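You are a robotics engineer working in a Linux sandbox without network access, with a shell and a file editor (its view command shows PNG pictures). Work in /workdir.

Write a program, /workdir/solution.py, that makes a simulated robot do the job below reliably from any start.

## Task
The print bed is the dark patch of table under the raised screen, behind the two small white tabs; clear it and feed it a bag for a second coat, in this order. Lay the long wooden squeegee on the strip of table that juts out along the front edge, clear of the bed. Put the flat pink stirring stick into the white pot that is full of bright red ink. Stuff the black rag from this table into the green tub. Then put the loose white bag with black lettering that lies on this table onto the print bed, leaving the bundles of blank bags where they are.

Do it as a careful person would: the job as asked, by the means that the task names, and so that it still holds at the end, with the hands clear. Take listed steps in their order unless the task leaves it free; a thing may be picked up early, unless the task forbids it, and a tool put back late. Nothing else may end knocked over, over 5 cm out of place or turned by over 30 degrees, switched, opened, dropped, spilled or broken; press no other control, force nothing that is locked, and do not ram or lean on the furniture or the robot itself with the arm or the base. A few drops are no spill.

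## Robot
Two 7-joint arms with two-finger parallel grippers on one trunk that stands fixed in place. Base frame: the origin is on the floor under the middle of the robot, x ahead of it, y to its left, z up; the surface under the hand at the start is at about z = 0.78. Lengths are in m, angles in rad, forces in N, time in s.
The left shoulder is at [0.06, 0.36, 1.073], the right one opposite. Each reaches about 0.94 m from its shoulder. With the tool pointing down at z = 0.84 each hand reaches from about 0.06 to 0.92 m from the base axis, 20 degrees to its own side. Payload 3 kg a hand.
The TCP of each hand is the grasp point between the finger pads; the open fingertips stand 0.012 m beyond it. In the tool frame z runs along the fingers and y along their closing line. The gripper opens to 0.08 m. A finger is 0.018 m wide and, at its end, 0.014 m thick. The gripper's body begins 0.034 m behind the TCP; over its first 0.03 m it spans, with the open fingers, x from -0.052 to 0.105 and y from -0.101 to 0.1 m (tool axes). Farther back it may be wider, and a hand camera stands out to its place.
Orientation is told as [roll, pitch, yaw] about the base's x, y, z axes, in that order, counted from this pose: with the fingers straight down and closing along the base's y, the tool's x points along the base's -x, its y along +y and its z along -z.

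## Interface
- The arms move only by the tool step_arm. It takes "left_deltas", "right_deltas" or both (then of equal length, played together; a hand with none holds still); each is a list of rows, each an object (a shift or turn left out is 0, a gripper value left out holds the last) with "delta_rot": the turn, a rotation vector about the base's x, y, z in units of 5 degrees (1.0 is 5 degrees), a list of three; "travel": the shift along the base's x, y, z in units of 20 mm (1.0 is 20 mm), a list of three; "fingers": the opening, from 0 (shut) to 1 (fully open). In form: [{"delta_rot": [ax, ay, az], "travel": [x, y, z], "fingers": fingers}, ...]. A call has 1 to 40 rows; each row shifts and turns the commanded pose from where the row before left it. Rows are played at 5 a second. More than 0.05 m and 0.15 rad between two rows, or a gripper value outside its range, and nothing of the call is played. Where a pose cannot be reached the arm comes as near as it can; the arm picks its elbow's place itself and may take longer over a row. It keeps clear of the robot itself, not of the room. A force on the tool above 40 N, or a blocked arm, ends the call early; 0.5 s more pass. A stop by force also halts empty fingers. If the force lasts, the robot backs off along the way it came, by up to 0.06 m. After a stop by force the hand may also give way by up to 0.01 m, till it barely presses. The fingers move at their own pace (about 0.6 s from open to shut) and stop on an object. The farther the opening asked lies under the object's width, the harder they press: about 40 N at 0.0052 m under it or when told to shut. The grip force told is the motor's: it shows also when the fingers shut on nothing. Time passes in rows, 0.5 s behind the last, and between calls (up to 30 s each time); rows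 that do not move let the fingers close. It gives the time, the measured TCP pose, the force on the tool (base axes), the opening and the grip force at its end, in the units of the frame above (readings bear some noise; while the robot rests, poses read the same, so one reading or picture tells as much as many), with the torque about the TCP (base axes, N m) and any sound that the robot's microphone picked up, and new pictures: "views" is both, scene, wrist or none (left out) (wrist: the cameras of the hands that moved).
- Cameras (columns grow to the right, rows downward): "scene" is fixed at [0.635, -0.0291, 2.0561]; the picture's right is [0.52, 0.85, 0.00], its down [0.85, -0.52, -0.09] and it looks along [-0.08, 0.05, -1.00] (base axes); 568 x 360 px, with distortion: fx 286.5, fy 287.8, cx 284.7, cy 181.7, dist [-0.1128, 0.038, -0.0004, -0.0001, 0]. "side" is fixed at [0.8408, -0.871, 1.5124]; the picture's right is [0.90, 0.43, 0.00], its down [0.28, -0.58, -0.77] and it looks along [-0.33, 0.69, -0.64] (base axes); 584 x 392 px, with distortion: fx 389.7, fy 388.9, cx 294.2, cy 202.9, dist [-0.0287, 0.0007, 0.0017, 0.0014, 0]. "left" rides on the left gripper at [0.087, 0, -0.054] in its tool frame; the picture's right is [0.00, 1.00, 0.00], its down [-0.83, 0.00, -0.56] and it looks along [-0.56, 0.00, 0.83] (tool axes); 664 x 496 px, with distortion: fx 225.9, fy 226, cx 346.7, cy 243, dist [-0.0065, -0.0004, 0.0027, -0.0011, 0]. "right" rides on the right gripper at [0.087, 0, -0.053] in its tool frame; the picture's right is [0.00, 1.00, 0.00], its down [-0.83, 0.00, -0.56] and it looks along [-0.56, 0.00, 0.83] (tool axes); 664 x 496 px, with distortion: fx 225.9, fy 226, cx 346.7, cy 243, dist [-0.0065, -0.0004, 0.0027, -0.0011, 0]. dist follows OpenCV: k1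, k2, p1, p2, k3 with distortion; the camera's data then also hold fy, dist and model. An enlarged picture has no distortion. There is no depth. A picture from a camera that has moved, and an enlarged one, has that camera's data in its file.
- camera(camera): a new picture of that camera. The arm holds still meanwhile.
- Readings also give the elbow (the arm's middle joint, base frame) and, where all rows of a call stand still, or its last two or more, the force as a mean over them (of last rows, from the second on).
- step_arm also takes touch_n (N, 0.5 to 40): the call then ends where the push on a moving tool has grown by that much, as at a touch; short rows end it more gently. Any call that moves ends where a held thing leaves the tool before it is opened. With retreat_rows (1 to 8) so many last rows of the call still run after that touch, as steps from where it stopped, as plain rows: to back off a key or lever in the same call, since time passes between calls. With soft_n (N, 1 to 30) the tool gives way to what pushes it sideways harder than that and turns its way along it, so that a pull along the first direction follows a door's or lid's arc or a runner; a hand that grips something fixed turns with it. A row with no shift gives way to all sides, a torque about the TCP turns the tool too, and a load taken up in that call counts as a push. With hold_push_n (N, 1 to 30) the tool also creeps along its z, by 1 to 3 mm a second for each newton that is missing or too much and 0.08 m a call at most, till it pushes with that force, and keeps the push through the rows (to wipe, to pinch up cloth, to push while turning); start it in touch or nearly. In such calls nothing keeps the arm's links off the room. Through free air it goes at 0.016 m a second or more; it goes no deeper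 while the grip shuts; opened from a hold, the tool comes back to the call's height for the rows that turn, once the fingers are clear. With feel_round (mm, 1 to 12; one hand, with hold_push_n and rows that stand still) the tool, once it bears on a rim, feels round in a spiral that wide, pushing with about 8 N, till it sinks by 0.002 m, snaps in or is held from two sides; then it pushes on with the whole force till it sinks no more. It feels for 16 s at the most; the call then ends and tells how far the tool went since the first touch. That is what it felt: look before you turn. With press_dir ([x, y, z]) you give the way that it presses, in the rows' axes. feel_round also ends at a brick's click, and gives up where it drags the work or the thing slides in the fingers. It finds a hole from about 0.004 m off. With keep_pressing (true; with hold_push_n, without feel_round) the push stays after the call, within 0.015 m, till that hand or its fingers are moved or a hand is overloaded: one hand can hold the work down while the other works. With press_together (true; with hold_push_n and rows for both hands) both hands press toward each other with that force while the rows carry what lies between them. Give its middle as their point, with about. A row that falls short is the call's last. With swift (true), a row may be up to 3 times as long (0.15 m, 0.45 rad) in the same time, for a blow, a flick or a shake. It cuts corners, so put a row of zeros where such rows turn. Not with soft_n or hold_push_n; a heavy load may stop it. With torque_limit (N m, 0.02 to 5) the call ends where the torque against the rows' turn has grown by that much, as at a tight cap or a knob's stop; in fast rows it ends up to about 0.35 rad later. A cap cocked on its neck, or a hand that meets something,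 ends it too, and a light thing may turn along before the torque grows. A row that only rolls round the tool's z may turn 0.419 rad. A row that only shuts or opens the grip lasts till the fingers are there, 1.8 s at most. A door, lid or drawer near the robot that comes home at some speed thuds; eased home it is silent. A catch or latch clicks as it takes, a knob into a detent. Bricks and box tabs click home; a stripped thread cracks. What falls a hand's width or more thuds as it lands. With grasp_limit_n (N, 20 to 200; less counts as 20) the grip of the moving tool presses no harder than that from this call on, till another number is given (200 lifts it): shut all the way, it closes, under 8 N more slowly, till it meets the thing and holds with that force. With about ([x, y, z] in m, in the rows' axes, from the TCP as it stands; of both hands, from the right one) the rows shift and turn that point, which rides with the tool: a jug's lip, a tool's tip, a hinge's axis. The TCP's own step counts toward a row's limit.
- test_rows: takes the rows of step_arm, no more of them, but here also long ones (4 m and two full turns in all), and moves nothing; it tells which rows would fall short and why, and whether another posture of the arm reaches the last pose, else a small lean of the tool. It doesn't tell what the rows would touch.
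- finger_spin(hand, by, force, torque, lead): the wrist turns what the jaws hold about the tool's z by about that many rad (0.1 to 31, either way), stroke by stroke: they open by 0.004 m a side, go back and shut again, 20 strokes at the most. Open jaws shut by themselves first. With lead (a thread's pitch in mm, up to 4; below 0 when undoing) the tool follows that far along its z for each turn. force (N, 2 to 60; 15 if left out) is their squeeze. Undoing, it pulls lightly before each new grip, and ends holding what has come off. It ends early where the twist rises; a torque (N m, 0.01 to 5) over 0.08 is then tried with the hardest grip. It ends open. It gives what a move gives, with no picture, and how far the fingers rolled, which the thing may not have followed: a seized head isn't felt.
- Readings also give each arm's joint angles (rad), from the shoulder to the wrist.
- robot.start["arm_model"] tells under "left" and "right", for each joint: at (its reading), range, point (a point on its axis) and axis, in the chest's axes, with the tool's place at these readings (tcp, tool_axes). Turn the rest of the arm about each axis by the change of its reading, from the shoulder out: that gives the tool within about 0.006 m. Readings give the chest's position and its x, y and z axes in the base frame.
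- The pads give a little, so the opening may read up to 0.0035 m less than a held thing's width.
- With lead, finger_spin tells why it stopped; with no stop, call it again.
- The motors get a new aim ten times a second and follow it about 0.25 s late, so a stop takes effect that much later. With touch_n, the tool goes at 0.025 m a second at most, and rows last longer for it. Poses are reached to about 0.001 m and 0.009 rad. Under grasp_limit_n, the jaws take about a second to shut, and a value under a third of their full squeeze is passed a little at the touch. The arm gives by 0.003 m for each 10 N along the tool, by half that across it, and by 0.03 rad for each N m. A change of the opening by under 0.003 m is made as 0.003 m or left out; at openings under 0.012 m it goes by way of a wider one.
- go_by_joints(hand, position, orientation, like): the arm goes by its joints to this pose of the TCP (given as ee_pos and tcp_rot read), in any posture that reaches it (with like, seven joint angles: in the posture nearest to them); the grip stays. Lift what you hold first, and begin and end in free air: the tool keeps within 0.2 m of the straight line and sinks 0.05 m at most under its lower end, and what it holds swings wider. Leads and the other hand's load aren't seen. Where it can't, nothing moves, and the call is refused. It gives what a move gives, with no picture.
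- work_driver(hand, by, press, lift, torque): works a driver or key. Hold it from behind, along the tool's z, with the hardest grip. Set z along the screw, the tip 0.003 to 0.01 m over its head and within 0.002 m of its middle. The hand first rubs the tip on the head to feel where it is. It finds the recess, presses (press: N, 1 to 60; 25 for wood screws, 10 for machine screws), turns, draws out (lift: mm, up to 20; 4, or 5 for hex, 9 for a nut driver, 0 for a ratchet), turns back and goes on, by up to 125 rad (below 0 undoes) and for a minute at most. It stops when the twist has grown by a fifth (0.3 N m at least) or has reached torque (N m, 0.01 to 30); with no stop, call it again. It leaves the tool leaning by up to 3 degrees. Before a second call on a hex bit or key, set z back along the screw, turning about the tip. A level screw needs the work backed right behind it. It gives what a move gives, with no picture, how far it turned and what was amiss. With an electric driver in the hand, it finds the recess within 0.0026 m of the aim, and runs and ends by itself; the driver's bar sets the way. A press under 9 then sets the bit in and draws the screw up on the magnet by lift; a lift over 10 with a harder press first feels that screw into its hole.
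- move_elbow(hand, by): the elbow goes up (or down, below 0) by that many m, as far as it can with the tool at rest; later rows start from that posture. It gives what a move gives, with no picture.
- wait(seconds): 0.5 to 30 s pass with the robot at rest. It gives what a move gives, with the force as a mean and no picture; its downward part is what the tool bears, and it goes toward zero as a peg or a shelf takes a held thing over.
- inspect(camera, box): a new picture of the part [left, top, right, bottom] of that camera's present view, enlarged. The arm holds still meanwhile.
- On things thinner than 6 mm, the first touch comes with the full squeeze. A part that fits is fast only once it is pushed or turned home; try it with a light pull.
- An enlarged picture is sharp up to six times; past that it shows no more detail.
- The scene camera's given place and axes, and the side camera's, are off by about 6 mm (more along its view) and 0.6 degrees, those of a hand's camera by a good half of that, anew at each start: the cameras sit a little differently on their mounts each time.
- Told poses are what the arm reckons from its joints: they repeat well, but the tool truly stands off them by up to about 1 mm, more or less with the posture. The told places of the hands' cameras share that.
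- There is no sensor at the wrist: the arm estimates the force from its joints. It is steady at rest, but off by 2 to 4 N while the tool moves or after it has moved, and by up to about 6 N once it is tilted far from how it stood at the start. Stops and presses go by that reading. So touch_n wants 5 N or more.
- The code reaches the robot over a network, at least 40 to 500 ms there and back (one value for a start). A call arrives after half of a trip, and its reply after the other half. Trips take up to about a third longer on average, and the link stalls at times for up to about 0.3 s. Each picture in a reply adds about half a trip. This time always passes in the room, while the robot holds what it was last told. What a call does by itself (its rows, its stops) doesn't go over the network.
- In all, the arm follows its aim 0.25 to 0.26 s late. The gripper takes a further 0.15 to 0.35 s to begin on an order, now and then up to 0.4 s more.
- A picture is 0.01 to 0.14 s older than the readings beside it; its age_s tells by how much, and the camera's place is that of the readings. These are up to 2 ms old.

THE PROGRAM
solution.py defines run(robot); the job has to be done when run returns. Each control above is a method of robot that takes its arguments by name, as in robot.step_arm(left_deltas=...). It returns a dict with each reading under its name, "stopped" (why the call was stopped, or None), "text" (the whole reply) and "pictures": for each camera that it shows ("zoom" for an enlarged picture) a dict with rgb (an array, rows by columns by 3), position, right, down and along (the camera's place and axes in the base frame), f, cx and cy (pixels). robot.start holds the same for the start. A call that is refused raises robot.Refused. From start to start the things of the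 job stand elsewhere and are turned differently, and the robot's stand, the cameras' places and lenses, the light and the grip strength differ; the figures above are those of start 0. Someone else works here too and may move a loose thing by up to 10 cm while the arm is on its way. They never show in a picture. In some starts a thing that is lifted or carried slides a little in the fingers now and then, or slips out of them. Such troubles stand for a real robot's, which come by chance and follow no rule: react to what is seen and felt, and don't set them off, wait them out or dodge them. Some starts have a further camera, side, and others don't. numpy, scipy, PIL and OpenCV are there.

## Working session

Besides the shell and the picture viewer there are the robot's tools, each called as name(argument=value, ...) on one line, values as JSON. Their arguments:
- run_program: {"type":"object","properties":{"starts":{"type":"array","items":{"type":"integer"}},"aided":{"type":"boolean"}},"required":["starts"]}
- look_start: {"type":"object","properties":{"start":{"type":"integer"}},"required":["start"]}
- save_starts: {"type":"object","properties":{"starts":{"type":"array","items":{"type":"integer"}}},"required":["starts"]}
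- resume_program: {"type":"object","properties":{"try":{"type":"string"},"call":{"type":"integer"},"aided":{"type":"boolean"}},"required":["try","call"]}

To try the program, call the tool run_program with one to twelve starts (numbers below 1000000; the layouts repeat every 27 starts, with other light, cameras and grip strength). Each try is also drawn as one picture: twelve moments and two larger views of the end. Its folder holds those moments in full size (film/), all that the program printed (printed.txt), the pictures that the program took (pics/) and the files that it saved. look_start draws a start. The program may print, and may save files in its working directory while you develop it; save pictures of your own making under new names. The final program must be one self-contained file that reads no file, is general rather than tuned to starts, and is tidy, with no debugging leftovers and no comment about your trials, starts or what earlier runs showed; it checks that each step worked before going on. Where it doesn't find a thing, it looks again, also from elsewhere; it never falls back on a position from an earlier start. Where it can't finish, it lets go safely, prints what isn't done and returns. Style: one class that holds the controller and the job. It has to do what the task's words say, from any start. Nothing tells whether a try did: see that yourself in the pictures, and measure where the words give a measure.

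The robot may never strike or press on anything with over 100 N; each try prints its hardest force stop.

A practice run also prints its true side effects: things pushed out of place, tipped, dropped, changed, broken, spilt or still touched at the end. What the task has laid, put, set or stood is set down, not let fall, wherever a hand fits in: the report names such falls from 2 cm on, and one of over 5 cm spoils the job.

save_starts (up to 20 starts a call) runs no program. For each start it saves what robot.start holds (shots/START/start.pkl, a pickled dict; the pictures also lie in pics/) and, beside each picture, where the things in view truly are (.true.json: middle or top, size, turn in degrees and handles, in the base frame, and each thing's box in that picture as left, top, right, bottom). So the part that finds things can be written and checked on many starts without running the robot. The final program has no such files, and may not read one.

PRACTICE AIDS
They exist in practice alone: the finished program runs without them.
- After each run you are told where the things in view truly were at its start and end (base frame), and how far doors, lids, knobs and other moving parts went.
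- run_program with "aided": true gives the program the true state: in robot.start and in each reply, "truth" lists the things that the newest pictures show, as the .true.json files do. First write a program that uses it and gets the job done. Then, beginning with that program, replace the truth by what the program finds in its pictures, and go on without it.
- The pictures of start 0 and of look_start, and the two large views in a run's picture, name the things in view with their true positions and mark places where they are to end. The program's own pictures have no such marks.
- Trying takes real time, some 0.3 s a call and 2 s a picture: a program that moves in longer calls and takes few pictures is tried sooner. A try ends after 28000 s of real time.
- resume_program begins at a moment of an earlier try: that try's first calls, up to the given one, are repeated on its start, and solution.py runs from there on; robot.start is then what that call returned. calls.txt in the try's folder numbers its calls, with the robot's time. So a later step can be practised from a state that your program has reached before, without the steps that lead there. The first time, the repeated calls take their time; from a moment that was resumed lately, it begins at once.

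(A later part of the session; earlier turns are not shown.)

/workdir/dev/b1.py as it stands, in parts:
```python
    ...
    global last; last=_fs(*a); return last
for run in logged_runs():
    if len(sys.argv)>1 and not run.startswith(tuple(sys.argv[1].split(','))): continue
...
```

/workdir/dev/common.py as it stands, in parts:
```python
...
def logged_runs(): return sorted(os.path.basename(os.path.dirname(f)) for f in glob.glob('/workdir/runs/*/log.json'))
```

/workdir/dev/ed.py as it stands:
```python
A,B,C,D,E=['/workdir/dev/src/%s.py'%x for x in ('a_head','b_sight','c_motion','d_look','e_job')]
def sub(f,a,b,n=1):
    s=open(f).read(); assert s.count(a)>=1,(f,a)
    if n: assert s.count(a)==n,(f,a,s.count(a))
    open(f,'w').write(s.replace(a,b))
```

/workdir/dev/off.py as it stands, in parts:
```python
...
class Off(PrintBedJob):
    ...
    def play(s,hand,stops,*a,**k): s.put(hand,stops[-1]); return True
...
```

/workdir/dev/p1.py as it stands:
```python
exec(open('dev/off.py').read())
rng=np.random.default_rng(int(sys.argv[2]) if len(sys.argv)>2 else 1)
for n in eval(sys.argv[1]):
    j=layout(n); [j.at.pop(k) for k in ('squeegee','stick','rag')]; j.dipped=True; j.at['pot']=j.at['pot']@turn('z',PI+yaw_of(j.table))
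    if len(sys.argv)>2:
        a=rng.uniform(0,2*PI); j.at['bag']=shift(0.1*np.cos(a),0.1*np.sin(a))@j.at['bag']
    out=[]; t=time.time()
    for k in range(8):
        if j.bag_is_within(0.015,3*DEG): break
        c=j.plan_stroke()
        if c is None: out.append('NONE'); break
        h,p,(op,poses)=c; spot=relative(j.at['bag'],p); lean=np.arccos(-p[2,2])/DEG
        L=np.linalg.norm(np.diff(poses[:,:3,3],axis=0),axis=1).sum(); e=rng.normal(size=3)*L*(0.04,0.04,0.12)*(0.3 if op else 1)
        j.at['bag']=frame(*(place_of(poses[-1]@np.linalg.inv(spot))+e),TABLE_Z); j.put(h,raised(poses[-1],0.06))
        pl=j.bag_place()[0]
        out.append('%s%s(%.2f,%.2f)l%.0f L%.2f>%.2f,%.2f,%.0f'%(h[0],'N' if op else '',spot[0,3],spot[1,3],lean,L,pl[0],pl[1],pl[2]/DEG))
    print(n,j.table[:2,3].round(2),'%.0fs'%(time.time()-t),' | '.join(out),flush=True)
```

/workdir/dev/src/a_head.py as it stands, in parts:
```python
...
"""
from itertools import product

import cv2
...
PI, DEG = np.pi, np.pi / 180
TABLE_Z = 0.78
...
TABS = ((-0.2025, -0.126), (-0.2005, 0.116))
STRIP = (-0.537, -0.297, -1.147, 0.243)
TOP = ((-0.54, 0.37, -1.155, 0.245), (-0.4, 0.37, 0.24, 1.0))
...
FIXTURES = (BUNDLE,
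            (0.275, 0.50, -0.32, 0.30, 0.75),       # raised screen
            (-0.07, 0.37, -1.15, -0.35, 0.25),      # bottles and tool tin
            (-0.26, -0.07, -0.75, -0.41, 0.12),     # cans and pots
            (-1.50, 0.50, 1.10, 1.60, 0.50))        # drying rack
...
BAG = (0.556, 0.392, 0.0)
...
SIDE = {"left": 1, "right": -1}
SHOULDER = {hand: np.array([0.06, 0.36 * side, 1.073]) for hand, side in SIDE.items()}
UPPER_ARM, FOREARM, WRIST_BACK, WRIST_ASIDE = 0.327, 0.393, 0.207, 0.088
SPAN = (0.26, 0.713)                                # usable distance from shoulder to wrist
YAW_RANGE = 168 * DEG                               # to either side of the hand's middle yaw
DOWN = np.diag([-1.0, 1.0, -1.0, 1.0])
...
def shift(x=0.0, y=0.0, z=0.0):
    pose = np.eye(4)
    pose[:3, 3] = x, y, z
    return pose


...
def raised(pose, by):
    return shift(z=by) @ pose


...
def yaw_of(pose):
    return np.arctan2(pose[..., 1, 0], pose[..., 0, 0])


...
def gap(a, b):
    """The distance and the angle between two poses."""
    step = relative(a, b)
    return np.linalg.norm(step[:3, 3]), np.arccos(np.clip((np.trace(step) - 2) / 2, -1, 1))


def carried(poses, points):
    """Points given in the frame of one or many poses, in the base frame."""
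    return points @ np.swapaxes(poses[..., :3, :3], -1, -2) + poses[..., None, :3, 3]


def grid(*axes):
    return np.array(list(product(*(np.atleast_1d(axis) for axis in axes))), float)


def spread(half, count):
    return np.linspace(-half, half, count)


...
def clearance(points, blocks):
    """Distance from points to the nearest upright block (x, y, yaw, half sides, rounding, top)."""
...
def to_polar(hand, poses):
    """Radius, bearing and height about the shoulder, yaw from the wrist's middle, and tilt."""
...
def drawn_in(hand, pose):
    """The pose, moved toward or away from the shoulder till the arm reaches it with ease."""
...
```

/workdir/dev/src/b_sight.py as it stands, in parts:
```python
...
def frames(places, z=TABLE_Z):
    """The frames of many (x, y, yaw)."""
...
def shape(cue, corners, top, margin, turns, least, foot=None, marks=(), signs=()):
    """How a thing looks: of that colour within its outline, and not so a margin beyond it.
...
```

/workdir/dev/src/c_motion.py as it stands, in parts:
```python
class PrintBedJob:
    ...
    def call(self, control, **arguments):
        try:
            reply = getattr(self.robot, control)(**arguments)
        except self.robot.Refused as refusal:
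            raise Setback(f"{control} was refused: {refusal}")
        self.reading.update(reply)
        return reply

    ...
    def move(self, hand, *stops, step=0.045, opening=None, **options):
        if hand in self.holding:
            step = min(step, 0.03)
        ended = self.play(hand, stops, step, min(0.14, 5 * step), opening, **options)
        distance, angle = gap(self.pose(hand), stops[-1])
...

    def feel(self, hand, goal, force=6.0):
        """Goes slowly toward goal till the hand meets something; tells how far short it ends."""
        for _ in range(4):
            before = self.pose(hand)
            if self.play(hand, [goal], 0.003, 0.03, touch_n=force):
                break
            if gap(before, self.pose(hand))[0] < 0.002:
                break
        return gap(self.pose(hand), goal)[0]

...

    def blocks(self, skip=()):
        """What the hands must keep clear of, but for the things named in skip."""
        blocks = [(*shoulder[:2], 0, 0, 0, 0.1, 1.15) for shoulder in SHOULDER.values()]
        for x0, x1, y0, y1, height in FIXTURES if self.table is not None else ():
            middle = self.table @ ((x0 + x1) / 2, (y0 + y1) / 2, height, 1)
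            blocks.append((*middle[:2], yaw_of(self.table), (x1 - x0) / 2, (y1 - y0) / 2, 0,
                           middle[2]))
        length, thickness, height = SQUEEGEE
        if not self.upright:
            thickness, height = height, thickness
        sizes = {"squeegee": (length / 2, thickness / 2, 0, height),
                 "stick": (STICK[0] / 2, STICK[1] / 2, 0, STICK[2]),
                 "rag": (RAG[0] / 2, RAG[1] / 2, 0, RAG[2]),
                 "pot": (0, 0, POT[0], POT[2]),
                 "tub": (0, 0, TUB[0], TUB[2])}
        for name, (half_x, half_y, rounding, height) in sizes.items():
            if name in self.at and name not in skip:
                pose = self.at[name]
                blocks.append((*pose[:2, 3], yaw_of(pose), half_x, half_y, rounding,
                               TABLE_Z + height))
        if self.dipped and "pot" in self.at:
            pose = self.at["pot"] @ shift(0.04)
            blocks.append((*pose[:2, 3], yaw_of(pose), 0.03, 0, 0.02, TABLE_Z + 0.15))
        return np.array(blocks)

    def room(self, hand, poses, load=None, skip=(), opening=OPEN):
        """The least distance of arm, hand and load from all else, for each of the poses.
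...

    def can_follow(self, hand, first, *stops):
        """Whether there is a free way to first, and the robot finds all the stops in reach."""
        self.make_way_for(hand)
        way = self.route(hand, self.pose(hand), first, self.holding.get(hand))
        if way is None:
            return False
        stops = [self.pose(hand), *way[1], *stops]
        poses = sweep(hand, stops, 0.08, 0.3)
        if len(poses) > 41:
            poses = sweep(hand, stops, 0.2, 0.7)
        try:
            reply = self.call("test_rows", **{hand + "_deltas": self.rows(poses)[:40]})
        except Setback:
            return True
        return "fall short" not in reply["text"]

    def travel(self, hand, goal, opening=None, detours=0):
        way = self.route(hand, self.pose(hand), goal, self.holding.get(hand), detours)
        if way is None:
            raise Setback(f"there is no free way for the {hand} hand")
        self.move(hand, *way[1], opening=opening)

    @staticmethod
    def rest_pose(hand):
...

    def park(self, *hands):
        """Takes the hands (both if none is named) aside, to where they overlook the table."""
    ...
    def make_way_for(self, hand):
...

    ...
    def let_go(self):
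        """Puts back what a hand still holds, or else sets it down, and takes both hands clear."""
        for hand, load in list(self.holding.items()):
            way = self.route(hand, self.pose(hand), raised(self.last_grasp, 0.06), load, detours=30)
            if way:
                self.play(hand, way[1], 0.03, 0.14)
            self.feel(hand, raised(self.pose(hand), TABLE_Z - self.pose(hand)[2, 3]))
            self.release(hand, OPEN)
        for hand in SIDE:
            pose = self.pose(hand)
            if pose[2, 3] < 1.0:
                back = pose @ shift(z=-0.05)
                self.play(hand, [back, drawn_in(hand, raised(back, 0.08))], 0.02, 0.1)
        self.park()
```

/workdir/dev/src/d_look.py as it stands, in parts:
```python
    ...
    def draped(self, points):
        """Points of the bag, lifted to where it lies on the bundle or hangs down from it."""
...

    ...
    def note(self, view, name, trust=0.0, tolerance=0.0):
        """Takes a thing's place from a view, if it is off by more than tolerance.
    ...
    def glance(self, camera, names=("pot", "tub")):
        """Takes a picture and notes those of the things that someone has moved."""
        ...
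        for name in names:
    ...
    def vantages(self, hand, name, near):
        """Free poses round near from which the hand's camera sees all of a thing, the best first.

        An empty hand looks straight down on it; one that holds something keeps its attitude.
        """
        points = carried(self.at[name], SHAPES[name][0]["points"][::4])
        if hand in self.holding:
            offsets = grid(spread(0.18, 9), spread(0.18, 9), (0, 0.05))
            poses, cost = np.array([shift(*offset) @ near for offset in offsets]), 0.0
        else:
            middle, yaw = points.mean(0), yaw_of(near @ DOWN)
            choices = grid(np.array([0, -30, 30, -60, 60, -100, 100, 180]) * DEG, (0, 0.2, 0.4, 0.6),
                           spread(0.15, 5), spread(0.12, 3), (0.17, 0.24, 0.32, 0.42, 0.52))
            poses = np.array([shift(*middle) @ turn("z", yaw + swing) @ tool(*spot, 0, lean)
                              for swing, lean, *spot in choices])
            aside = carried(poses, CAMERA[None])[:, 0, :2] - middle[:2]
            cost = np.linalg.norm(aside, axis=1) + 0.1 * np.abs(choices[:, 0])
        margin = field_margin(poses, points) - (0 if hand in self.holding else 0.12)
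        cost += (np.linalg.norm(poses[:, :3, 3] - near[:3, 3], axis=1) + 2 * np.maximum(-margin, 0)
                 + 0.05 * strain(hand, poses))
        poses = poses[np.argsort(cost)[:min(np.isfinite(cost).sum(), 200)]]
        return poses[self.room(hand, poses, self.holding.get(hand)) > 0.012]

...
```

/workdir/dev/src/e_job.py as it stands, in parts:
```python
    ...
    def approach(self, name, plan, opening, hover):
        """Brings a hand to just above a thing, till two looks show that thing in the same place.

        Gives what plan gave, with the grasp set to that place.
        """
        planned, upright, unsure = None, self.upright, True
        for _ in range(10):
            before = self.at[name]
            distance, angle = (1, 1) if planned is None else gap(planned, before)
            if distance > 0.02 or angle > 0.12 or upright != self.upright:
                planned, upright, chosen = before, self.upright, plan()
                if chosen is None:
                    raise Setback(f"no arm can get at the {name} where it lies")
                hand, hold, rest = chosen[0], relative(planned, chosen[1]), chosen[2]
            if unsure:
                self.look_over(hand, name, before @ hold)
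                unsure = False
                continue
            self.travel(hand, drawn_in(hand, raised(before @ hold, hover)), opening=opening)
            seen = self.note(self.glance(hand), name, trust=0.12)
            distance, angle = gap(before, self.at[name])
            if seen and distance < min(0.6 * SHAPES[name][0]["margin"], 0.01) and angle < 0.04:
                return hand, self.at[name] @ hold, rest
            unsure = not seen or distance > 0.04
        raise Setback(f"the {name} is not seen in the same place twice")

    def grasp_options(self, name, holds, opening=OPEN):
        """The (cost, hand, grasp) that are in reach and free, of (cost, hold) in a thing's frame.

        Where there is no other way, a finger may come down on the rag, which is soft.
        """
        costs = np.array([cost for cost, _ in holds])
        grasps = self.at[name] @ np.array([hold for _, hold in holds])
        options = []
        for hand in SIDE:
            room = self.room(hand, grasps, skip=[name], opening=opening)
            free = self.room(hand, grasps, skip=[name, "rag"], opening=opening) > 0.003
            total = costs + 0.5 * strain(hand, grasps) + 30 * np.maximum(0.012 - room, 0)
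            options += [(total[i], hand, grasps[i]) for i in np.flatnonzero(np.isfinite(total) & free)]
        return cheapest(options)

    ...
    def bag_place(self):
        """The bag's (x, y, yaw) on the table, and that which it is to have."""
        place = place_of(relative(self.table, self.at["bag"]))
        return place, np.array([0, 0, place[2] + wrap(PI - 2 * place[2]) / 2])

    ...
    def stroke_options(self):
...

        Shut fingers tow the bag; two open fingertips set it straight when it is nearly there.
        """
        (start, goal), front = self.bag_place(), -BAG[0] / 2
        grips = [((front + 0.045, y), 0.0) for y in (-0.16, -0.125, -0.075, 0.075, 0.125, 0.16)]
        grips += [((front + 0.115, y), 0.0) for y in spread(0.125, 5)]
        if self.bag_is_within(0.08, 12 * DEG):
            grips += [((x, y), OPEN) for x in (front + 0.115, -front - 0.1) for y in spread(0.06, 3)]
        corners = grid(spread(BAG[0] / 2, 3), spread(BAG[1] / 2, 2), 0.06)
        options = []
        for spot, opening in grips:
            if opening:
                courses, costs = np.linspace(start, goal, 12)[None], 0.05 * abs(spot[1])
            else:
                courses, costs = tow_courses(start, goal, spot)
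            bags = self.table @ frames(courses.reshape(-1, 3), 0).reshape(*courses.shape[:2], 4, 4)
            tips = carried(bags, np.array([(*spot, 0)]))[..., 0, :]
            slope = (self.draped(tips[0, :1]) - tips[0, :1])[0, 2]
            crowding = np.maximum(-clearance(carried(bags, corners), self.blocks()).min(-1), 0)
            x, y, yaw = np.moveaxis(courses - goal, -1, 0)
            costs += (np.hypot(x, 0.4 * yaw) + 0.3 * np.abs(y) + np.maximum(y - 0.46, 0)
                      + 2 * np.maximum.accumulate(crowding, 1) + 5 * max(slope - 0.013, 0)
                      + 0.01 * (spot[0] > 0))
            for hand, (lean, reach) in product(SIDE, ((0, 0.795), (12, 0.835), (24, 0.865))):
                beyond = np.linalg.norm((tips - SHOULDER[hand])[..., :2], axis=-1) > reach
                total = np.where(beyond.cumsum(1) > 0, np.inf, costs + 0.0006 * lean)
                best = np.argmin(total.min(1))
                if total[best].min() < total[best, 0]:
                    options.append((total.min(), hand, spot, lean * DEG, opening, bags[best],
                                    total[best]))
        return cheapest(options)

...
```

```bash
cd /workdir/dev && python - <<'EOF'
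s=open('b1.py').read()
s=s.replace("for run in logged_runs():","import off; off.find_shape=find_shape\nfor run in logged_runs():")
open('b1.py','w').write(s)
EOF
python b1.py
```

```text
5_start3 4 take_stoc r h0.57 at -0.03 0.56 50 q0.14 s0.66 pr0.35/1.00 v1.11 err 0.019 0.5  1.7s
5_start3 11 seek r h0.57 at -0.03 0.57 50 q0.14 s0.66 pr0.34/1.00 v1.10 err 0.019 0.4  1.6s
5_start3 13 seek r h0.57 at -0.03 0.57 50 q0.14 s0.69 pr0.33/1.00 v1.08 err 0.019 0.7  1.8s
5_start3 15 seek r h0.57 at -0.03 0.57 50 q0.13 s0.68 pr0.32/1.00 v1.07 err 0.020 0.5  1.7s
5_start3 17 seek r h0.57 at -0.03 0.57 50 q0.13 s0.68 pr0.34/1.00 v1.10 err 0.019 0.5  1.6s
5_start3 19 seek r h0.57 at -0.03 0.57 50 q0.14 s0.67 pr0.34/1.00 v1.11 err 0.019 0.6  1.7s
6_start12 4 take_stoc r h0.57 at -0.03 0.56 50 q0.42 s0.68 pr0.56/1.00 v1.13 err 0.003 -0.5  1.7s
6_start12 19 look_over r h0.50 at -0.04 0.55 50 q0.34 s0.81 pr0.55/1.00 v1.07 err 0.005 -0.6  1.4s
6_start12 20 approach r h0.25 at -0.04 0.55 50 q0.60 s0.46 pr0.16/0.44 v0.92 err 0.005 -1.9  0.9s
6_start12 21 look_over r h0.51 at 0.02 0.01 84 q0.78 s1.00 pr0.58/1.00 v1.57 err 0.003 0.3  1.3s
6_start12 22 look_over r h0.49 at 0.02 0.01 84 q0.74 s1.00 pr0.58/1.00 v1.58 err 0.003 0.0  1.4s
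6_start12 23 approach r h0.23 at 0.02 0.01 84 q0.70 s0.72 pr0.49/0.92 v1.39 err 0.005 1.0  1.2s
6_start12 24 look_over r h0.49 at 0.00 0.01 89 q0.76 s1.00 pr0.58/1.00 v1.55 err 0.002 -0.0  1.4s
6_start12 25 review s h1.23 at 0.00 0.01 89 q0.49 s1.00 pr0.38/1.00 v1.48 err 0.012 -0.5  1.4s
6_start3 4 take_stoc r h0.57 at -0.03 0.56 50 q0.15 s0.66 pr0.34/1.00 v1.11 err 0.018 0.5  1.7s
7_start10 4 take_stoc l h0.57 at -0.04 0.57 52 q0.40 s0.72 pr0.58/1.00 v1.14 err 0.005 -1.1  1.8s
7_start10 12 seek l h0.57 at -0.03 0.56 50 q0.44 s0.67 pr0.57/1.00 v1.16 err 0.004 -0.9  1.6s
7_start10 16 seek l h0.57 at -0.03 0.56 50 q0.44 s0.66 pr0.57/1.00 v1.15 err 0.006 -1.2  1.7s
7_start10 19 seek l h0.57 at -0.03 0.56 50 q0.43 s0.67 pr0.57/1.00 v1.15 err 0.003 -0.9  1.7s
7_start10 22 seek l h0.57 at -0.03 0.56 50 q0.44 s0.67 pr0.57/1.00 v1.16 err 0.004 -1.0  1.7s
7_start10 25 seek l h0.57 at -0.03 0.56 50 q0.44 s0.67 pr0.58/1.00 v1.14 err 0.001 -0.4  1.6s
7_start11 4 take_stoc r h0.57 at -0.04 0.56 50 q0.45 s0.70 pr0.56/1.00 v1.16 err 0.002 -0.6  1.6s
7_start11 19 look_over l h0.61 at -0.03 0.56 50 q0.27 s1.00 pr0.56/1.00 v0.98 err 0.001 -0.9  1.7s
7_start11 20 approach l h0.23 at -0.03 0.56 50 q0.40 s0.31 pr0.00/0.00 v0.38 err 0.245 -139.9 REJ 0.6s
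7_start11 21 look_over r h0.42 at -0.03 0.56 50 q0.33 s0.66 pr0.42/1.00 v0.87 err 0.002 1.0  1.5s
7_start11 22 approach l h0.23 at -0.03 0.56 50 q0.37 s0.31 pr0.00/0.00 v0.39 err 0.229 -137.9 REJ 0.6s
7_start11 23 look_over l h0.50 at -0.03 0.56 50 q0.18 s0.91 pr0.31/0.77 v0.68 err 0.006 -0.6  1.6s
7_start11 24 approach l h0.23 at -0.03 0.56 50 q0.00 s0.00 pr0.00/0.00 v0.37 err 0.442 -49.4 REJ 0.3s
7_start11 25 look_over l h0.50 at -0.03 0.56 50 q0.08 s0.57 pr0.41/0.91 v0.85 err 0.276 -49.4  1.3s
7_start11 26 approach l h0.23 at -0.03 0.56 50 q0.15 s0.24 pr0.00/0.00 v0.71 err 0.264 130.2  0.9s
7_start11 27 seek r h0.57 at -0.03 0.56 50 q0.44 s0.68 pr0.57/1.00 v1.16 err 0.003 -1.2  1.4s
7_start11 28 look_over r h0.42 at -0.03 0.56 50 q0.23 s0.84 pr0.49/1.00 v0.86 err 0.001 0.7  1.1s
7_start11 29 approach r h0.26 at -0.03 0.56 50 q0.45 s0.38 pr0.32/0.70 v0.97 err 0.013 -1.6  0.6s
7_start11 30 look_over r h0.49 at -0.02 0.07 98 q-0.02 s1.00 pr0.07/1.00 v1.40 err 0.057 -8.0  1.1s
7_start11 31 approach r h0.23 at -0.02 0.07 98 q-0.03 s0.57 pr0.13/0.77 v0.84 err 0.053 -5.2  0.8s
7_start11 32 approach r h0.23 at -0.02 0.07 98 q-0.05 s0.59 pr0.13/0.77 v0.77 err 0.049 -6.6  0.9s
7_start11 33 look_over r h0.49 at 0.04 0.06 98 q-0.03 s1.00 pr0.09/1.00 v1.40 err 0.058 -8.0  1.2s
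7_start11 34 look_over r h0.49 at 0.04 0.06 98 q-0.03 s1.00 pr0.09/1.00 v1.40 err 0.058 -8.0  1.5s
7_start11 35 approach r h0.23 at 0.04 0.06 98 q-0.00 s0.59 pr0.12/0.77 v0.81 err 0.048 -5.3  1.1s
7_start11 36 approach r h0.23 at 0.04 0.06 98 q-0.01 s0.70 pr0.11/0.77 v0.86 err 0.048 -5.1  1.1s
7_start11 37 look_over r h0.49 at 0.04 0.03 94 q0.06 s1.00 pr0.08/1.00 v1.39 err 0.057 -8.0  1.5s
7_start11 38 look_over r h0.49 at 0.04 0.03 94 q0.05 s1.00 pr0.07/1.00 v1.40 err 0.057 -7.9  1.3s
7_start11 39 approach r h0.23 at 0.04 0.03 94 q-0.01 s0.73 pr0.12/0.77 v1.01 err 0.056 -6.4  0.9s
7_start11 40 look_over r h0.49 at 0.04 0.04 97 q0.05 s1.00 pr0.08/1.00 v1.40 err 0.055 -7.9  1.1s
7_start11 41 review s h1.54 at 0.04 0.04 97 q0.15 s1.00 pr0.14/1.00 v1.38 err 0.043 -8.3  1.3s
7_start21 4 take_stoc r h0.57 at -0.03 0.57 50 q0.26 s0.67 pr0.35/1.00 v1.12 err 0.015 -0.3  1.6s
7_start21 12 seek r h0.57 at -0.03 0.57 50 q0.28 s0.69 pr0.34/1.00 v1.07 err 0.014 -1.4  1.6s
7_start21 22 look_over r h0.33 at -0.03 0.57 50 q0.15 s0.52 pr0.47/1.00 v0.78 err 0.002 -0.9  1.3s
7_start21 23 look_over r h0.34 at -0.03 0.57 50 q0.27 s0.66 pr0.48/1.00 v0.86 err 0.001 -0.9  1.3s
7_start21 24 approach r h0.24 at -0.03 0.57 50 q0.43 s0.38 pr0.30/0.92 v0.93 err 0.003 0.4  0.9s
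7_start25 4 take_stoc r h0.57 at -0.04 0.56 50 q0.35 s0.66 pr0.43/1.00 v1.20 err 0.008 -0.9  1.6s
7_start25 19 look_over l h0.50 at -0.03 0.56 50 q0.18 s1.00 pr0.49/1.00 v0.95 err 0.007 -1.2  1.5s
7_start25 20 approach l h0.22 at -0.03 0.56 50 q0.41 s0.34 pr0.00/0.02 v0.40 err 0.081 -91.4 REJ 0.6s
7_start25 21 look_over l h0.50 at -0.03 0.56 50 q0.38 s0.73 pr0.44/1.00 v1.02 err 0.007 -1.1  1.3s
7_start25 22 approach l h0.23 at -0.03 0.56 50 q0.41 s0.34 pr0.00/0.00 v0.41 err 0.078 89.1 REJ 0.6s
7_start25 23 look_over l h0.50 at -0.03 0.56 50 q0.39 s0.73 pr0.47/1.00 v1.07 err 0.005 -1.4  1.5s
7_start25 24 approach l h0.23 at -0.03 0.56 50 q0.43 s0.36 pr0.00/0.00 v0.43 err 0.076 89.1 REJ 0.6s
7_start25 25 look_over l h0.50 at -0.03 0.56 50 q0.39 s0.73 pr0.48/1.00 v1.08 err 0.005 -1.0  1.4s
7_start25 26 approach l h0.23 at -0.03 0.56 50 q0.41 s0.34 pr0.00/0.00 v0.42 err 0.077 89.2 REJ 0.6s
7_start25 27 look_over l h0.49 at -0.03 0.56 50 q0.27 s0.89 pr0.52/1.00 v0.93 err 0.003 -0.2  1.6s
7_start25 28 approach l h0.25 at -0.03 0.56 50 q0.48 s0.38 pr0.21/0.67 v0.84 err 0.013 -1.3  0.9s
7_start25 29 look_over r h0.51 at 0.00 0.01 92 q0.77 s0.98 pr0.54/1.00 v1.48 err 0.003 -0.3  1.3s
7_start25 30 approach r h0.23 at 0.00 0.01 92 q0.58 s0.72 pr0.48/0.94 v1.21 err 0.002 -1.3  1.2s
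7_start25 31 look_over r h0.51 at 0.00 0.00 91 q0.75 s0.98 pr0.52/1.00 v1.48 err 0.003 -0.6  1.4s
7_start25 32 review s h1.54 at 0.00 0.00 91 q0.60 s1.00 pr0.45/1.00 v1.17 err 0.008 -0.5  1.3s
7_start3 4 take_stoc r h0.57 at -0.03 0.56 50 q0.16 s0.68 pr0.34/1.00 v1.11 err 0.019 0.5  1.6s
7_start3 18 look_over r h0.33 at -0.03 0.57 50 q0.17 s0.49 pr0.46/1.00 v0.81 err 0.007 -1.0  1.5s
7_start3 19 approach l h0.23 at -0.03 0.57 50 q0.38 s0.30 pr0.00/0.00 v0.40 err 0.242 -140.9 REJ 0.6s
7_start3 20 look_over l h0.59 at -0.03 0.57 50 q0.29 s0.95 pr0.36/1.00 v0.82 err 0.005 -0.2  1.7s
7_start3 21 approach l h0.23 at -0.03 0.57 50 q0.41 s0.31 pr0.00/0.00 v0.37 err 0.227 -139.8 REJ 0.6s
7_start3 22 look_over r h0.42 at -0.03 0.57 50 q0.29 s0.67 pr0.39/1.00 v0.88 err 0.007 -0.6  1.4s
7_start3 23 approach l h0.23 at -0.03 0.57 50 q0.38 s0.30 pr0.00/0.00 v0.38 err 0.174 -88.3 REJ 0.6s
7_start3 24 look_over l h0.59 at -0.03 0.57 50 q0.28 s1.00 pr0.40/1.00 v0.81 err 0.004 -1.0  1.6s
7_start3 25 approach l h0.23 at -0.03 0.57 50 q0.41 s0.31 pr0.00/0.00 v0.38 err 0.136 -89.1 REJ 0.6s
7_start3 26 look_over l h0.59 at -0.03 0.57 50 q0.27 s1.00 pr0.43/1.00 v0.86 err 0.005 -1.1  1.6s
7_start3 27 seek r h0.57 at -0.03 0.57 50 q0.13 s0.66 pr0.33/1.00 v1.09 err 0.020 0.5  1.5s
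7_start3 28 look_over r h0.34 at -0.03 0.57 50 q0.15 s0.52 pr0.46/1.00 v0.82 err 0.006 -1.2  1.3s
7_start3 29 approach l h0.23 at -0.03 0.57 50 q0.40 s0.31 pr0.00/0.00 v0.37 err 0.228 -139.8 REJ 0.6s
7_start3 30 look_over l h0.59 at -0.03 0.57 50 q0.28 s0.99 pr0.44/1.00 v0.87 err 0.003 -1.2  1.4s
7_start3 31 approach l h0.23 at -0.03 0.57 50 q0.40 s0.31 pr0.00/0.00 v0.38 err 0.222 -140.9 REJ 0.5s
7_start3 32 look_over l h0.59 at -0.03 0.57 50 q0.27 s1.00 pr0.40/1.00 v0.82 err 0.004 -1.6  1.5s
7_start3 33 approach l h0.23 at -0.03 0.57 50 q0.41 s0.31 pr0.00/0.00 v0.37 err 0.135 -89.3 REJ 0.6s
7_start3 34 look_over r h0.42 at -0.03 0.57 50 q0.29 s0.67 pr0.40/1.00 v0.88 err 0.007 -0.9  1.4s
7_start3 35 approach l h0.23 at -0.03 0.57 50 q0.38 s0.30 pr0.00/0.00 v0.36 err 0.134 -90.2 REJ 0.6s
7_start3 36 look_over l h0.59 at -0.03 0.57 50 q0.28 s0.98 pr0.42/1.00 v0.84 err 0.003 -1.2  1.7s
7_start3 37 seek r h0.57 at -0.03 0.57 50 q0.15 s0.67 pr0.34/1.00 v1.10 err 0.019 0.3  1.7s
7_start3 38 look_over r h0.34 at -0.03 0.57 50 q0.16 s0.51 pr0.46/1.00 v0.82 err 0.007 -0.9  1.3s
7_start3 39 look_over r h0.27 at -0.03 0.57 50 q0.23 s0.46 pr0.43/1.00 v0.83 err 0.007 0.5  0.9s
7_start3 40 approach r h0.25 at -0.03 0.57 50 q0.36 s0.27 pr0.26/0.61 v0.75 err 0.004 -0.0  0.6s
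7_start3 41 look_over r h0.51 at -0.03 -0.00 28 q0.71 s0.86 pr0.52/1.00 v1.56 err 0.008 0.3  1.1s
7_start3 42 approach l h0.23 at -0.03 -0.00 28 q0.48 s0.30 pr0.12/0.20 v0.41 err 0.060 13.6 REJ 0.4s
7_start3 43 look_over r h0.51 at -0.03 -0.00 28 q0.65 s0.91 pr0.51/1.00 v1.59 err 0.005 0.2  0.9s
7_start3 44 approach l h0.23 at -0.03 -0.00 28 q0.49 s0.30 pr0.12/0.21 v0.41 err 0.131 -2.5 REJ 0.4s
7_start3 45 look_over r h0.49 at -0.03 -0.00 28 q0.52 s0.70 pr0.31/1.00 v1.56 err 0.010 -0.4  0.9s
7_start3 46 approach r h0.23 at -0.03 -0.00 28 q0.74 s0.80 pr0.24/0.64 v1.17 err 0.004 0.2  0.8s
7_start3 47 approach r h0.23 at -0.03 -0.00 28 q0.73 s0.77 pr0.23/0.64 v1.17 err 0.005 0.2  0.8s
7_start3 48 look_over r h0.51 at -0.06 -0.01 44 q0.61 s0.97 pr0.31/1.00 v1.49 err 0.010 -0.2  0.9s
7_start3 49 approach r h0.25 at -0.06 -0.01 44 q0.74 s0.52 pr0.32/0.58 v1.20 err 0.003 -0.0  0.7s
7_start3 50 look_over r h0.61 at 0.04 -0.00 76 q0.69 s1.00 pr0.33/1.00 v1.59 err 0.009 0.2  0.9s
7_start3 51 approach r h0.23 at 0.04 -0.00 76 q0.66 s0.75 pr0.38/0.55 v1.17 err 0.002 0.6  0.7s
7_start3 52 look_over r h0.61 at 0.04 -0.00 76 q0.76 s1.00 pr0.53/1.00 v1.60 err 0.008 0.2  0.8s
7_start3 53 approach r h0.23 at 0.04 -0.00 76 q0.67 s0.73 pr0.35/0.52 v1.12 err 0.002 0.8  0.7s
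7_start3 54 approach l h0.23 at 0.04 -0.00 76 q0.67 s0.78 pr0.29/0.64 v1.04 err 0.003 0.1  0.7s
7_start3 55 approach r h0.23 at 0.04 -0.00 76 q0.67 s0.75 pr0.31/0.45 v1.11 err 0.003 0.8  0.7s
7_start3 56 look_over r h0.50 at 0.03 -0.03 82 q0.69 s0.98 pr0.35/1.00 v1.58 err 0.009 0.0  0.9s
7_start3 57 approach r h0.23 at 0.03 -0.03 82 q0.66 s0.73 pr0.47/0.94 v1.47 err 0.004 0.0  0.8s
7_start3 58 approach r h0.23 at 0.03 -0.03 82 q0.61 s0.72 pr0.45/0.92 v1.40 err 0.004 -0.1  0.9s
7_start3 59 look_over r h0.60 at -0.00 0.00 90 q0.63 s1.00 pr0.33/1.00 v1.51 err 0.010 0.2  1.2s
7_start3 60 review s h1.21 at -0.00 0.00 90 q0.74 s1.00 pr0.58/1.00 v1.54 err 0.006 0.0  1.2s
7_start7 4 take_stoc r h0.57 at -0.03 0.56 50 q0.32 s0.67 pr0.43/1.00 v1.17 err 0.009 -0.8  1.7s
7_start7 32 seek r h0.57 at -0.03 0.57 50 q0.30 s0.69 pr0.39/1.00 v1.13 err 0.010 -0.7  1.7s
7_start7 38 seek r h0.57 at -0.03 0.57 50 q0.30 s0.67 pr0.42/1.00 v1.15 err 0.009 -0.8  1.7s
7_start7 44 seek r h0.57 at -0.03 0.57 50 q0.29 s0.71 pr0.42/1.00 v1.15 err 0.010 -1.0  1.6s
7_start7 50 seek r h0.57 at -0.03 0.57 50 q0.30 s0.68 pr0.40/1.00 v1.16 err 0.010 -0.9  1.6s
7_start7 56 seek r h0.57 at -0.03 0.57 50 q0.30 s0.67 pr0.42/1.00 v1.16 err 0.010 -1.1  1.6s
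```

```bash
cd /workdir/dev && python s1.py bag 3 530 017_start11:23,25,26,29,30,40
```

```text
(no output)
```

View /workdir/out/m.png

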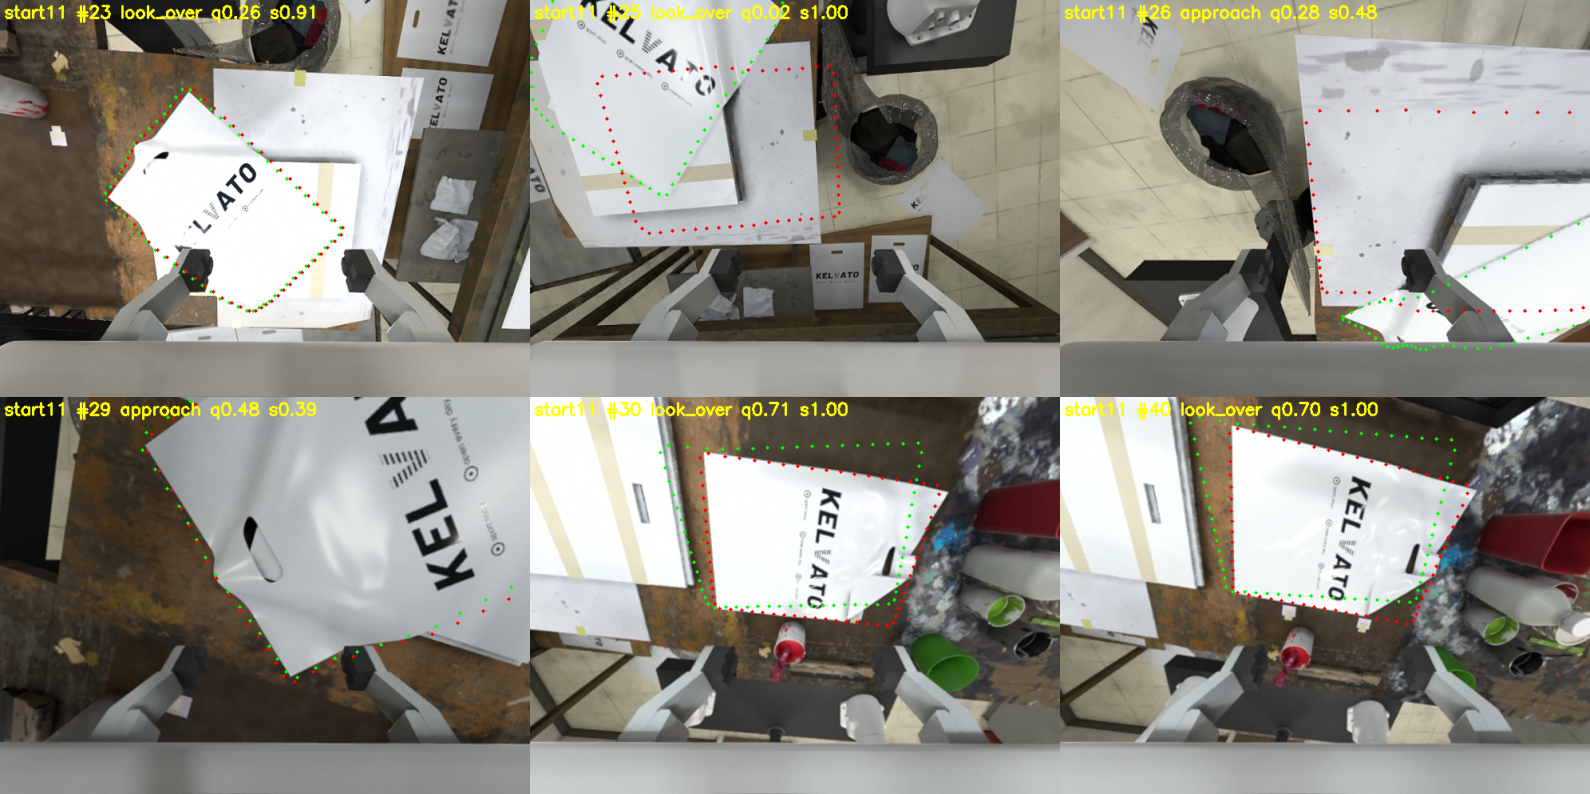

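```bash
cd /workdir/dev && cat > /tmp/e.py <<'EOF'
from ed import *
sub(A,"SPAN = (0.26, 0.713) ","SPAN = (0.26, 0.702) ")
# ---- posture
sub(C,'''    def can_follow(self, hand, first, *stops):
        """Whether there is a free way to first, and the robot finds all the stops in reach."""
        self.make_way_for(hand)
''','''    def go_elbow_up(self, hand, goal):
        """Goes to goal by the joints, into the posture that has the elbow above the arm."""
        joints, side = self.reading[hand + "_joint angles"], SIDE[hand]
        _, bearing, _, yaw, _, _ = to_polar(hand, goal)
        like = [-side * bearing, joints[1] * np.cos(joints[2]), 0, max(joints[3], 0.9), 0,
                joints[5], side * yaw - PI / 4]
        orientation = Rotation.from_matrix((goal @ DOWN)[:3, :3]).as_euler("xyz")
        self.call("go_by_joints", hand=hand, position=goal[:3, 3].tolist(),
                  orientation=orientation.tolist(), like=[float(angle) for angle in like])

    def unwind(self, hand):
        """Sets an empty arm's posture right if it has drifted, given room for the hand to sway."""
        pose, drift = self.pose(hand), abs(self.reading[hand + "_joint angles"][2])
        sway = np.interp(drift, (0.7, 1.5), (0.03, 0.12))
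        if (drift > 0.4 and hand not in self.holding and pose[2, 3] > TABLE_Z + 0.08
                and self.room(hand, pose[None])[0] > sway):
            with suppress(Setback):
                self.go_elbow_up(hand, pose)

    def can_follow(self, hand, first, *stops):
        """Whether there is a free way to first, and the robot finds all the stops in reach."""
        self.make_way_for(hand)
        self.unwind(hand)
''')
sub(C,'''    def travel(self, hand, goal, opening=None, detours=0):
        way =''','''    def travel(self, hand, goal, opening=None, detours=0):
        self.unwind(hand)
        way =''')
sub(C,'''        self.move(hand, *way[1], opening=opening)
''','''        self.move(hand, *way[1], opening=opening)
        self.unwind(hand)
''')
sub(A,"from itertools import product\n","from contextlib import suppress\nfrom itertools import product\n")
sub(C,'''            if self.play(hand, [goal], 0.003, 0.03, touch_n=force):''','''            step = 0.002 if gap(before, goal)[0] < 0.06 else 0.003
            if self.play(hand, [goal], step, 0.03, touch_n=force):''')
sub(C,'''                self.play(hand, [back, drawn_in(hand, raised(back, 0.08))], 0.02, 0.1)
        self.park()
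''','''                self.play(hand, [back, drawn_in(hand, raised(back, 0.08))], 0.02, 0.1)
        for hand in SIDE:
            try:
                self.park(hand)
            except Setback:
                pose = self.pose(hand)
                self.play(hand, [drawn_in(hand, raised(pose, max(1.15 - pose[2, 3], 0)))], 0.02, 0.1)
                if self.pose(hand)[2, 3] < 1.05:
                    raise
                self.go_elbow_up(hand, self.rest_pose(hand))
''')
# ---- looking
sub(D,"+ 2 * np.maximum(-margin, 0)","+ 4 * np.maximum(-margin, 0)")
sub(E,'''            seen = self.note(self.glance(hand), name, trust=0.12)
''','''            view = self.glance(hand)
            if name == "bag":
                self.note(view, name, tolerance=0.03)
            seen = name == "bag" or self.note(view, name, trust=0.12)
''')
sub(E,'''        Gives what plan gave, with the grasp set to that place.
''','''        Gives what plan gave, with the grasp set to that place. The bag is too large to be seen
        whole from close by, so there the second look only counts if it shows a clear shift.
''')
sub(E,"unsure = not seen or distance > 0.04","unsure = not seen or distance > 0.03")
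# ---- strokes
sub(E,"np.array([0, 0, place[2] + wrap","np.array([0.005, 0, place[2] + wrap")
sub(E,'''        corners = grid(spread(BAG[0] / 2, 3), spread(BAG[1] / 2, 2), 0.06)
''','''        edges = np.vstack([grid(front, spread(BAG[1] / 2 + 0.025, 2), 0.06),
                           grid((front / 2, 0, -front), spread(BAG[1] / 2, 2), 0.06)])
''')
sub(E,'''            bags = self.table @ frames(courses.reshape(-1, 3), 0).reshape(*courses.shape[:2], 4, 4)
            tips = carried(bags, np.array([(*spot, 0)]))[..., 0, :]
            slope = (self.draped(tips[0, :1]) - tips[0, :1])[0, 2]
            crowding = np.maximum(-clearance(carried(bags, corners), self.blocks()).min(-1), 0)
            x, y, yaw = np.moveaxis(courses - goal, -1, 0)
            costs += (np.hypot(x, 0.4 * yaw) + 0.3 * np.abs(y) + np.maximum(y - 0.46, 0)
                      + 2 * np.maximum.accumulate(crowding, 1) + 5 * max(slope - 0.013, 0)
                      + 0.01 * (spot[0] > 0))
            for hand, (lean, reach) in product(SIDE, ((0, 0.795), (12, 0.835), (24, 0.865))):
                beyond = np.linalg.norm((tips - SHOULDER[hand])[..., :2], axis=-1) > reach
                total = np.where(beyond.cumsum(1) > 0, np.inf, costs + 0.0006 * lean)
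''','''            bags = self.table @ frames(courses.reshape(-1, 3), 0).reshape(*courses.shape[:2], 4, 4)
            tips = carried(bags, np.array([(*spot, 0)]))[..., 0, :]
            slope = (self.draped(tips[0, :1]) - tips[0, :1])[0, 2]
            crowding = np.maximum(-clearance(carried(bags, edges), blocks).min(-1), 0)
            x, y, yaw = np.moveaxis(courses - goal, -1, 0)
            costs += (np.hypot(x, 0.4 * yaw) + 0.3 * np.abs(y) + np.maximum(y - 0.46, 0)
                      + 2 * np.maximum.accumulate(crowding, 1) + 5 * max(slope - 0.013, 0)
                      + 0.01 * (spot[0] > 0))
            barred = ((clearance(tips[..., None, :], tabs)[..., 0] < 0.03 + opening / 2)
                      | (np.linalg.norm(tips - tips[:, :1], axis=-1) > 0.45))
            for hand, (lean, reach) in product(SIDE, ((0, 0.785), (12, 0.825), (24, 0.855))):
                beyond = np.linalg.norm((tips - SHOULDER[hand])[..., :2], axis=-1) > reach
                total = np.where((barred | beyond).cumsum(1) > 0, np.inf, costs + lean ** 2 / 9000)
''')
sub(E,'''        options = []
        for spot, opening in grips:''','''        tabs = np.array([self.block(*TAB_ROW)])
        options, blocks = [], np.vstack([self.blocks(), tabs])
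        for spot, opening in grips:''')
sub(C,'''    def blocks(self, skip=()):''','''    def block(self, x0, x1, y0, y1, height):
        x, y, top, _ = self.table @ ((x0 + x1) / 2, (y0 + y1) / 2, height, 1)
        return x, y, yaw_of(self.table), (x1 - x0) / 2, (y1 - y0) / 2, 0, top

    def blocks(self, skip=()):''')
sub(C,'''        for x0, x1, y0, y1, height in FIXTURES if self.table is not None else ():
            middle = self.table @ ((x0 + x1) / 2, (y0 + y1) / 2, height, 1)
            blocks.append((*middle[:2], yaw_of(self.table), (x1 - x0) / 2, (y1 - y0) / 2, 0,
                           middle[2]))
''','''        blocks += [self.block(*fixture) for fixture in FIXTURES if self.table is not None]
''')
sub(A,'''STRIP = (''','''TAB_ROW = (-0.5, -0.195, -0.15, 0.14, 0.5)          # the bag would catch on the tabs in here
STRIP = (''')
EOF
PYTHONPATH=. python /tmp/e.py && cd .. && python dev/p1.py "range(27)"
```

```text
0 [ 0.74 -0.09] 2s l(-0.23,0.12)l0 L0.30>-0.00,0.44,91 | l(-0.16,-0.00)l12 L0.26>0.00,0.21,92 | r(-0.16,0.00)l0 L0.21>0.00,0.00,90
1 [ 0.74 -0.14] 1s l(-0.23,0.13)l0 L0.30>-0.00,0.43,91 | r(-0.16,-0.00)l24 L0.46>-0.01,-0.01,87
2 [ 0.74 -0.09] 2s l(-0.23,0.12)l0 L0.30>0.00,0.43,90 | l(-0.16,0.00)l12 L0.26>0.01,0.19,90 | r(-0.16,0.00)l0 L0.19>0.00,0.01,91
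3 [ 0.74 -0.09] 2s l(-0.23,0.12)l0 L0.30>-0.04,0.41,90 | r(-0.16,0.00)l24 L0.42>-0.00,0.04,91 | rN(-0.16,0.00)l0 L0.04>0.01,-0.00,90
4 [ 0.79 -0.14] 2s l(-0.23,0.12)l0 L0.30>0.02,0.44,92 | l(-0.23,0.13)l0 L0.03>0.01,0.42,90 | r(-0.23,0.08)l0 L0.42>-0.02,0.01,96 | rN(-0.16,-0.00)l0 L0.02>0.00,-0.00,90
5 [ 0.79 -0.14] 2s l(-0.23,0.12)l0 L0.30>-0.00,0.43,89 | r(-0.23,0.07)l0 L0.50>-0.01,0.01,97 | rN(-0.16,0.00)l0 L0.01>0.00,0.00,90
6 [ 0.74 -0.19] 1s l(-0.23,0.13)l0 L0.30>0.01,0.42,92 | r(-0.16,0.00)l12 L0.41>0.01,-0.01,89
7 [ 0.74 -0.09] 2s l(-0.23,0.12)l0 L0.30>-0.00,0.44,88 | l(-0.16,-0.00)l12 L0.26>0.00,0.18,89 | r(-0.16,0.00)l0 L0.18>0.01,0.01,88
8 [ 0.79 -0.14] 2s l(-0.23,0.12)l0 L0.30>-0.00,0.45,90 | l(-0.16,0.00)l0 L0.03>-0.00,0.42,90 | r(-0.23,0.07)l0 L0.46>-0.01,-0.00,92 | rN(-0.16,0.00)l0 L0.01>0.00,-0.00,90
9 [ 0.74 -0.09] 2s l(-0.23,0.12)l0 L0.30>-0.00,0.41,88 | l(-0.16,0.00)l12 L0.25>0.02,0.19,89 | r(-0.16,-0.00)l0 L0.20>0.01,0.00,88
10 [0.73 0.46] 2s l(-0.23,0.08)l12 L0.29>0.01,0.42,89 | l(-0.16,0.00)l0 L0.42>0.02,0.03,81 | lN(-0.16,0.06)l0 L0.04>0.00,0.00,90
11 [ 0.74 -0.09] 2s l(-0.23,0.12)l0 L0.30>-0.00,0.43,92 | l(-0.16,-0.00)l12 L0.25>0.02,0.20,94 | r(-0.16,-0.00)l0 L0.20>0.01,-0.01,88
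12 [ 0.74 -0.19] 1s l(-0.23,0.13)l0 L0.30>0.02,0.43,89 | r(-0.16,-0.00)l12 L0.43>0.02,-0.00,91 | rN(-0.16,0.00)l0 L0.02>0.01,0.00,90
13 [ 0.79 -0.14] 1s l(-0.23,0.12)l0 L0.30>0.00,0.42,92 | r(-0.23,0.07)l0 L0.42>0.00,0.01,91
14 [ 0.79 -0.09] 3s l(-0.23,0.13)l0 L0.30>0.00,0.46,88 | l(-0.16,0.00)l0 L0.05>0.01,0.42,90 | l(-0.23,0.16)l0 L0.00>0.01,0.42,90 | r(-0.23,0.08)l12 L0.47>-0.04,0.01,95 | rN(-0.16,0.00)l0 L0.03>0.00,-0.00,90
15 [0.74 0.01] 2s l(-0.23,0.12)l0 L0.30>-0.00,0.42,88 | l(-0.16,0.00)l12 L0.37>0.03,0.07,88 | rN(-0.16,0.00)l0 L0.07>0.01,-0.00,90
16 [ 0.79 -0.14] 3s l(-0.23,0.12)l0 L0.30>0.00,0.44,88 | l(-0.16,0.06)l0 L0.02>0.01,0.42,90 | r(-0.23,0.08)l0 L0.43>-0.04,0.03,103 | r(-0.16,-0.06)l12 L0.05>-0.03,-0.01,98 | rN(-0.16,0.00)l0 L0.02>0.00,0.00,90
17 [ 0.74 -0.19] 2s l(-0.23,0.13)l0 L0.30>-0.01,0.44,92 | r(-0.16,0.00)l12 L0.45>0.02,0.04,89 | rN(-0.16,0.00)l0 L0.04>0.00,-0.00,90
18 [ 0.74 -0.14] 2s l(-0.23,0.13)l0 L0.30>-0.00,0.43,91 | r(-0.16,0.00)l24 L0.46>-0.02,0.01,87 | rN(-0.16,0.00)l0 L0.04>0.00,0.00,90
19 [ 0.79 -0.14] 2s l(-0.23,0.12)l0 L0.30>0.00,0.44,88 | l(-0.16,0.06)l0 L0.01>0.01,0.42,90 | r(-0.23,0.08)l0 L0.43>-0.03,0.04,94 | rN(-0.16,0.00)l0 L0.05>0.01,-0.00,90
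20 [ 0.74 -0.09] 2s l(-0.23,0.12)l0 L0.30>0.01,0.40,90 | l(-0.16,0.00)l12 L0.23>-0.01,0.18,90 | r(-0.16,0.00)l0 L0.21>0.01,-0.01,93
21 [ 0.74 -0.09] 2s l(-0.23,0.12)l0 L0.30>0.02,0.42,91 | l(-0.16,0.00)l12 L0.23>0.02,0.20,89 | r(-0.16,0.00)l0 L0.22>0.03,-0.01,89 | rN(-0.16,0.00)l0 L0.03>0.01,-0.00,90
22 [0.74 0.01] 2s l(-0.23,0.12)l0 L0.30>-0.01,0.43,88 | l(-0.16,0.00)l12 L0.38>0.00,0.07,88 | rN(-0.16,0.00)l0 L0.07>0.01,-0.00,90Traceback (most recent call last):
  File "/workdir/dev/p1.py", line 10, in <module>
    c=j.plan_stroke()
  File "cls", line 865, in plan_stroke
  File "cls", line 166, in can_follow
  File "cls", line 161, in unwind
  File "cls", line 151, in go_elbow_up
  File "cls", line 20, in call
AttributeError: 'Fake' object has no attribute 'go_by_joints'
```

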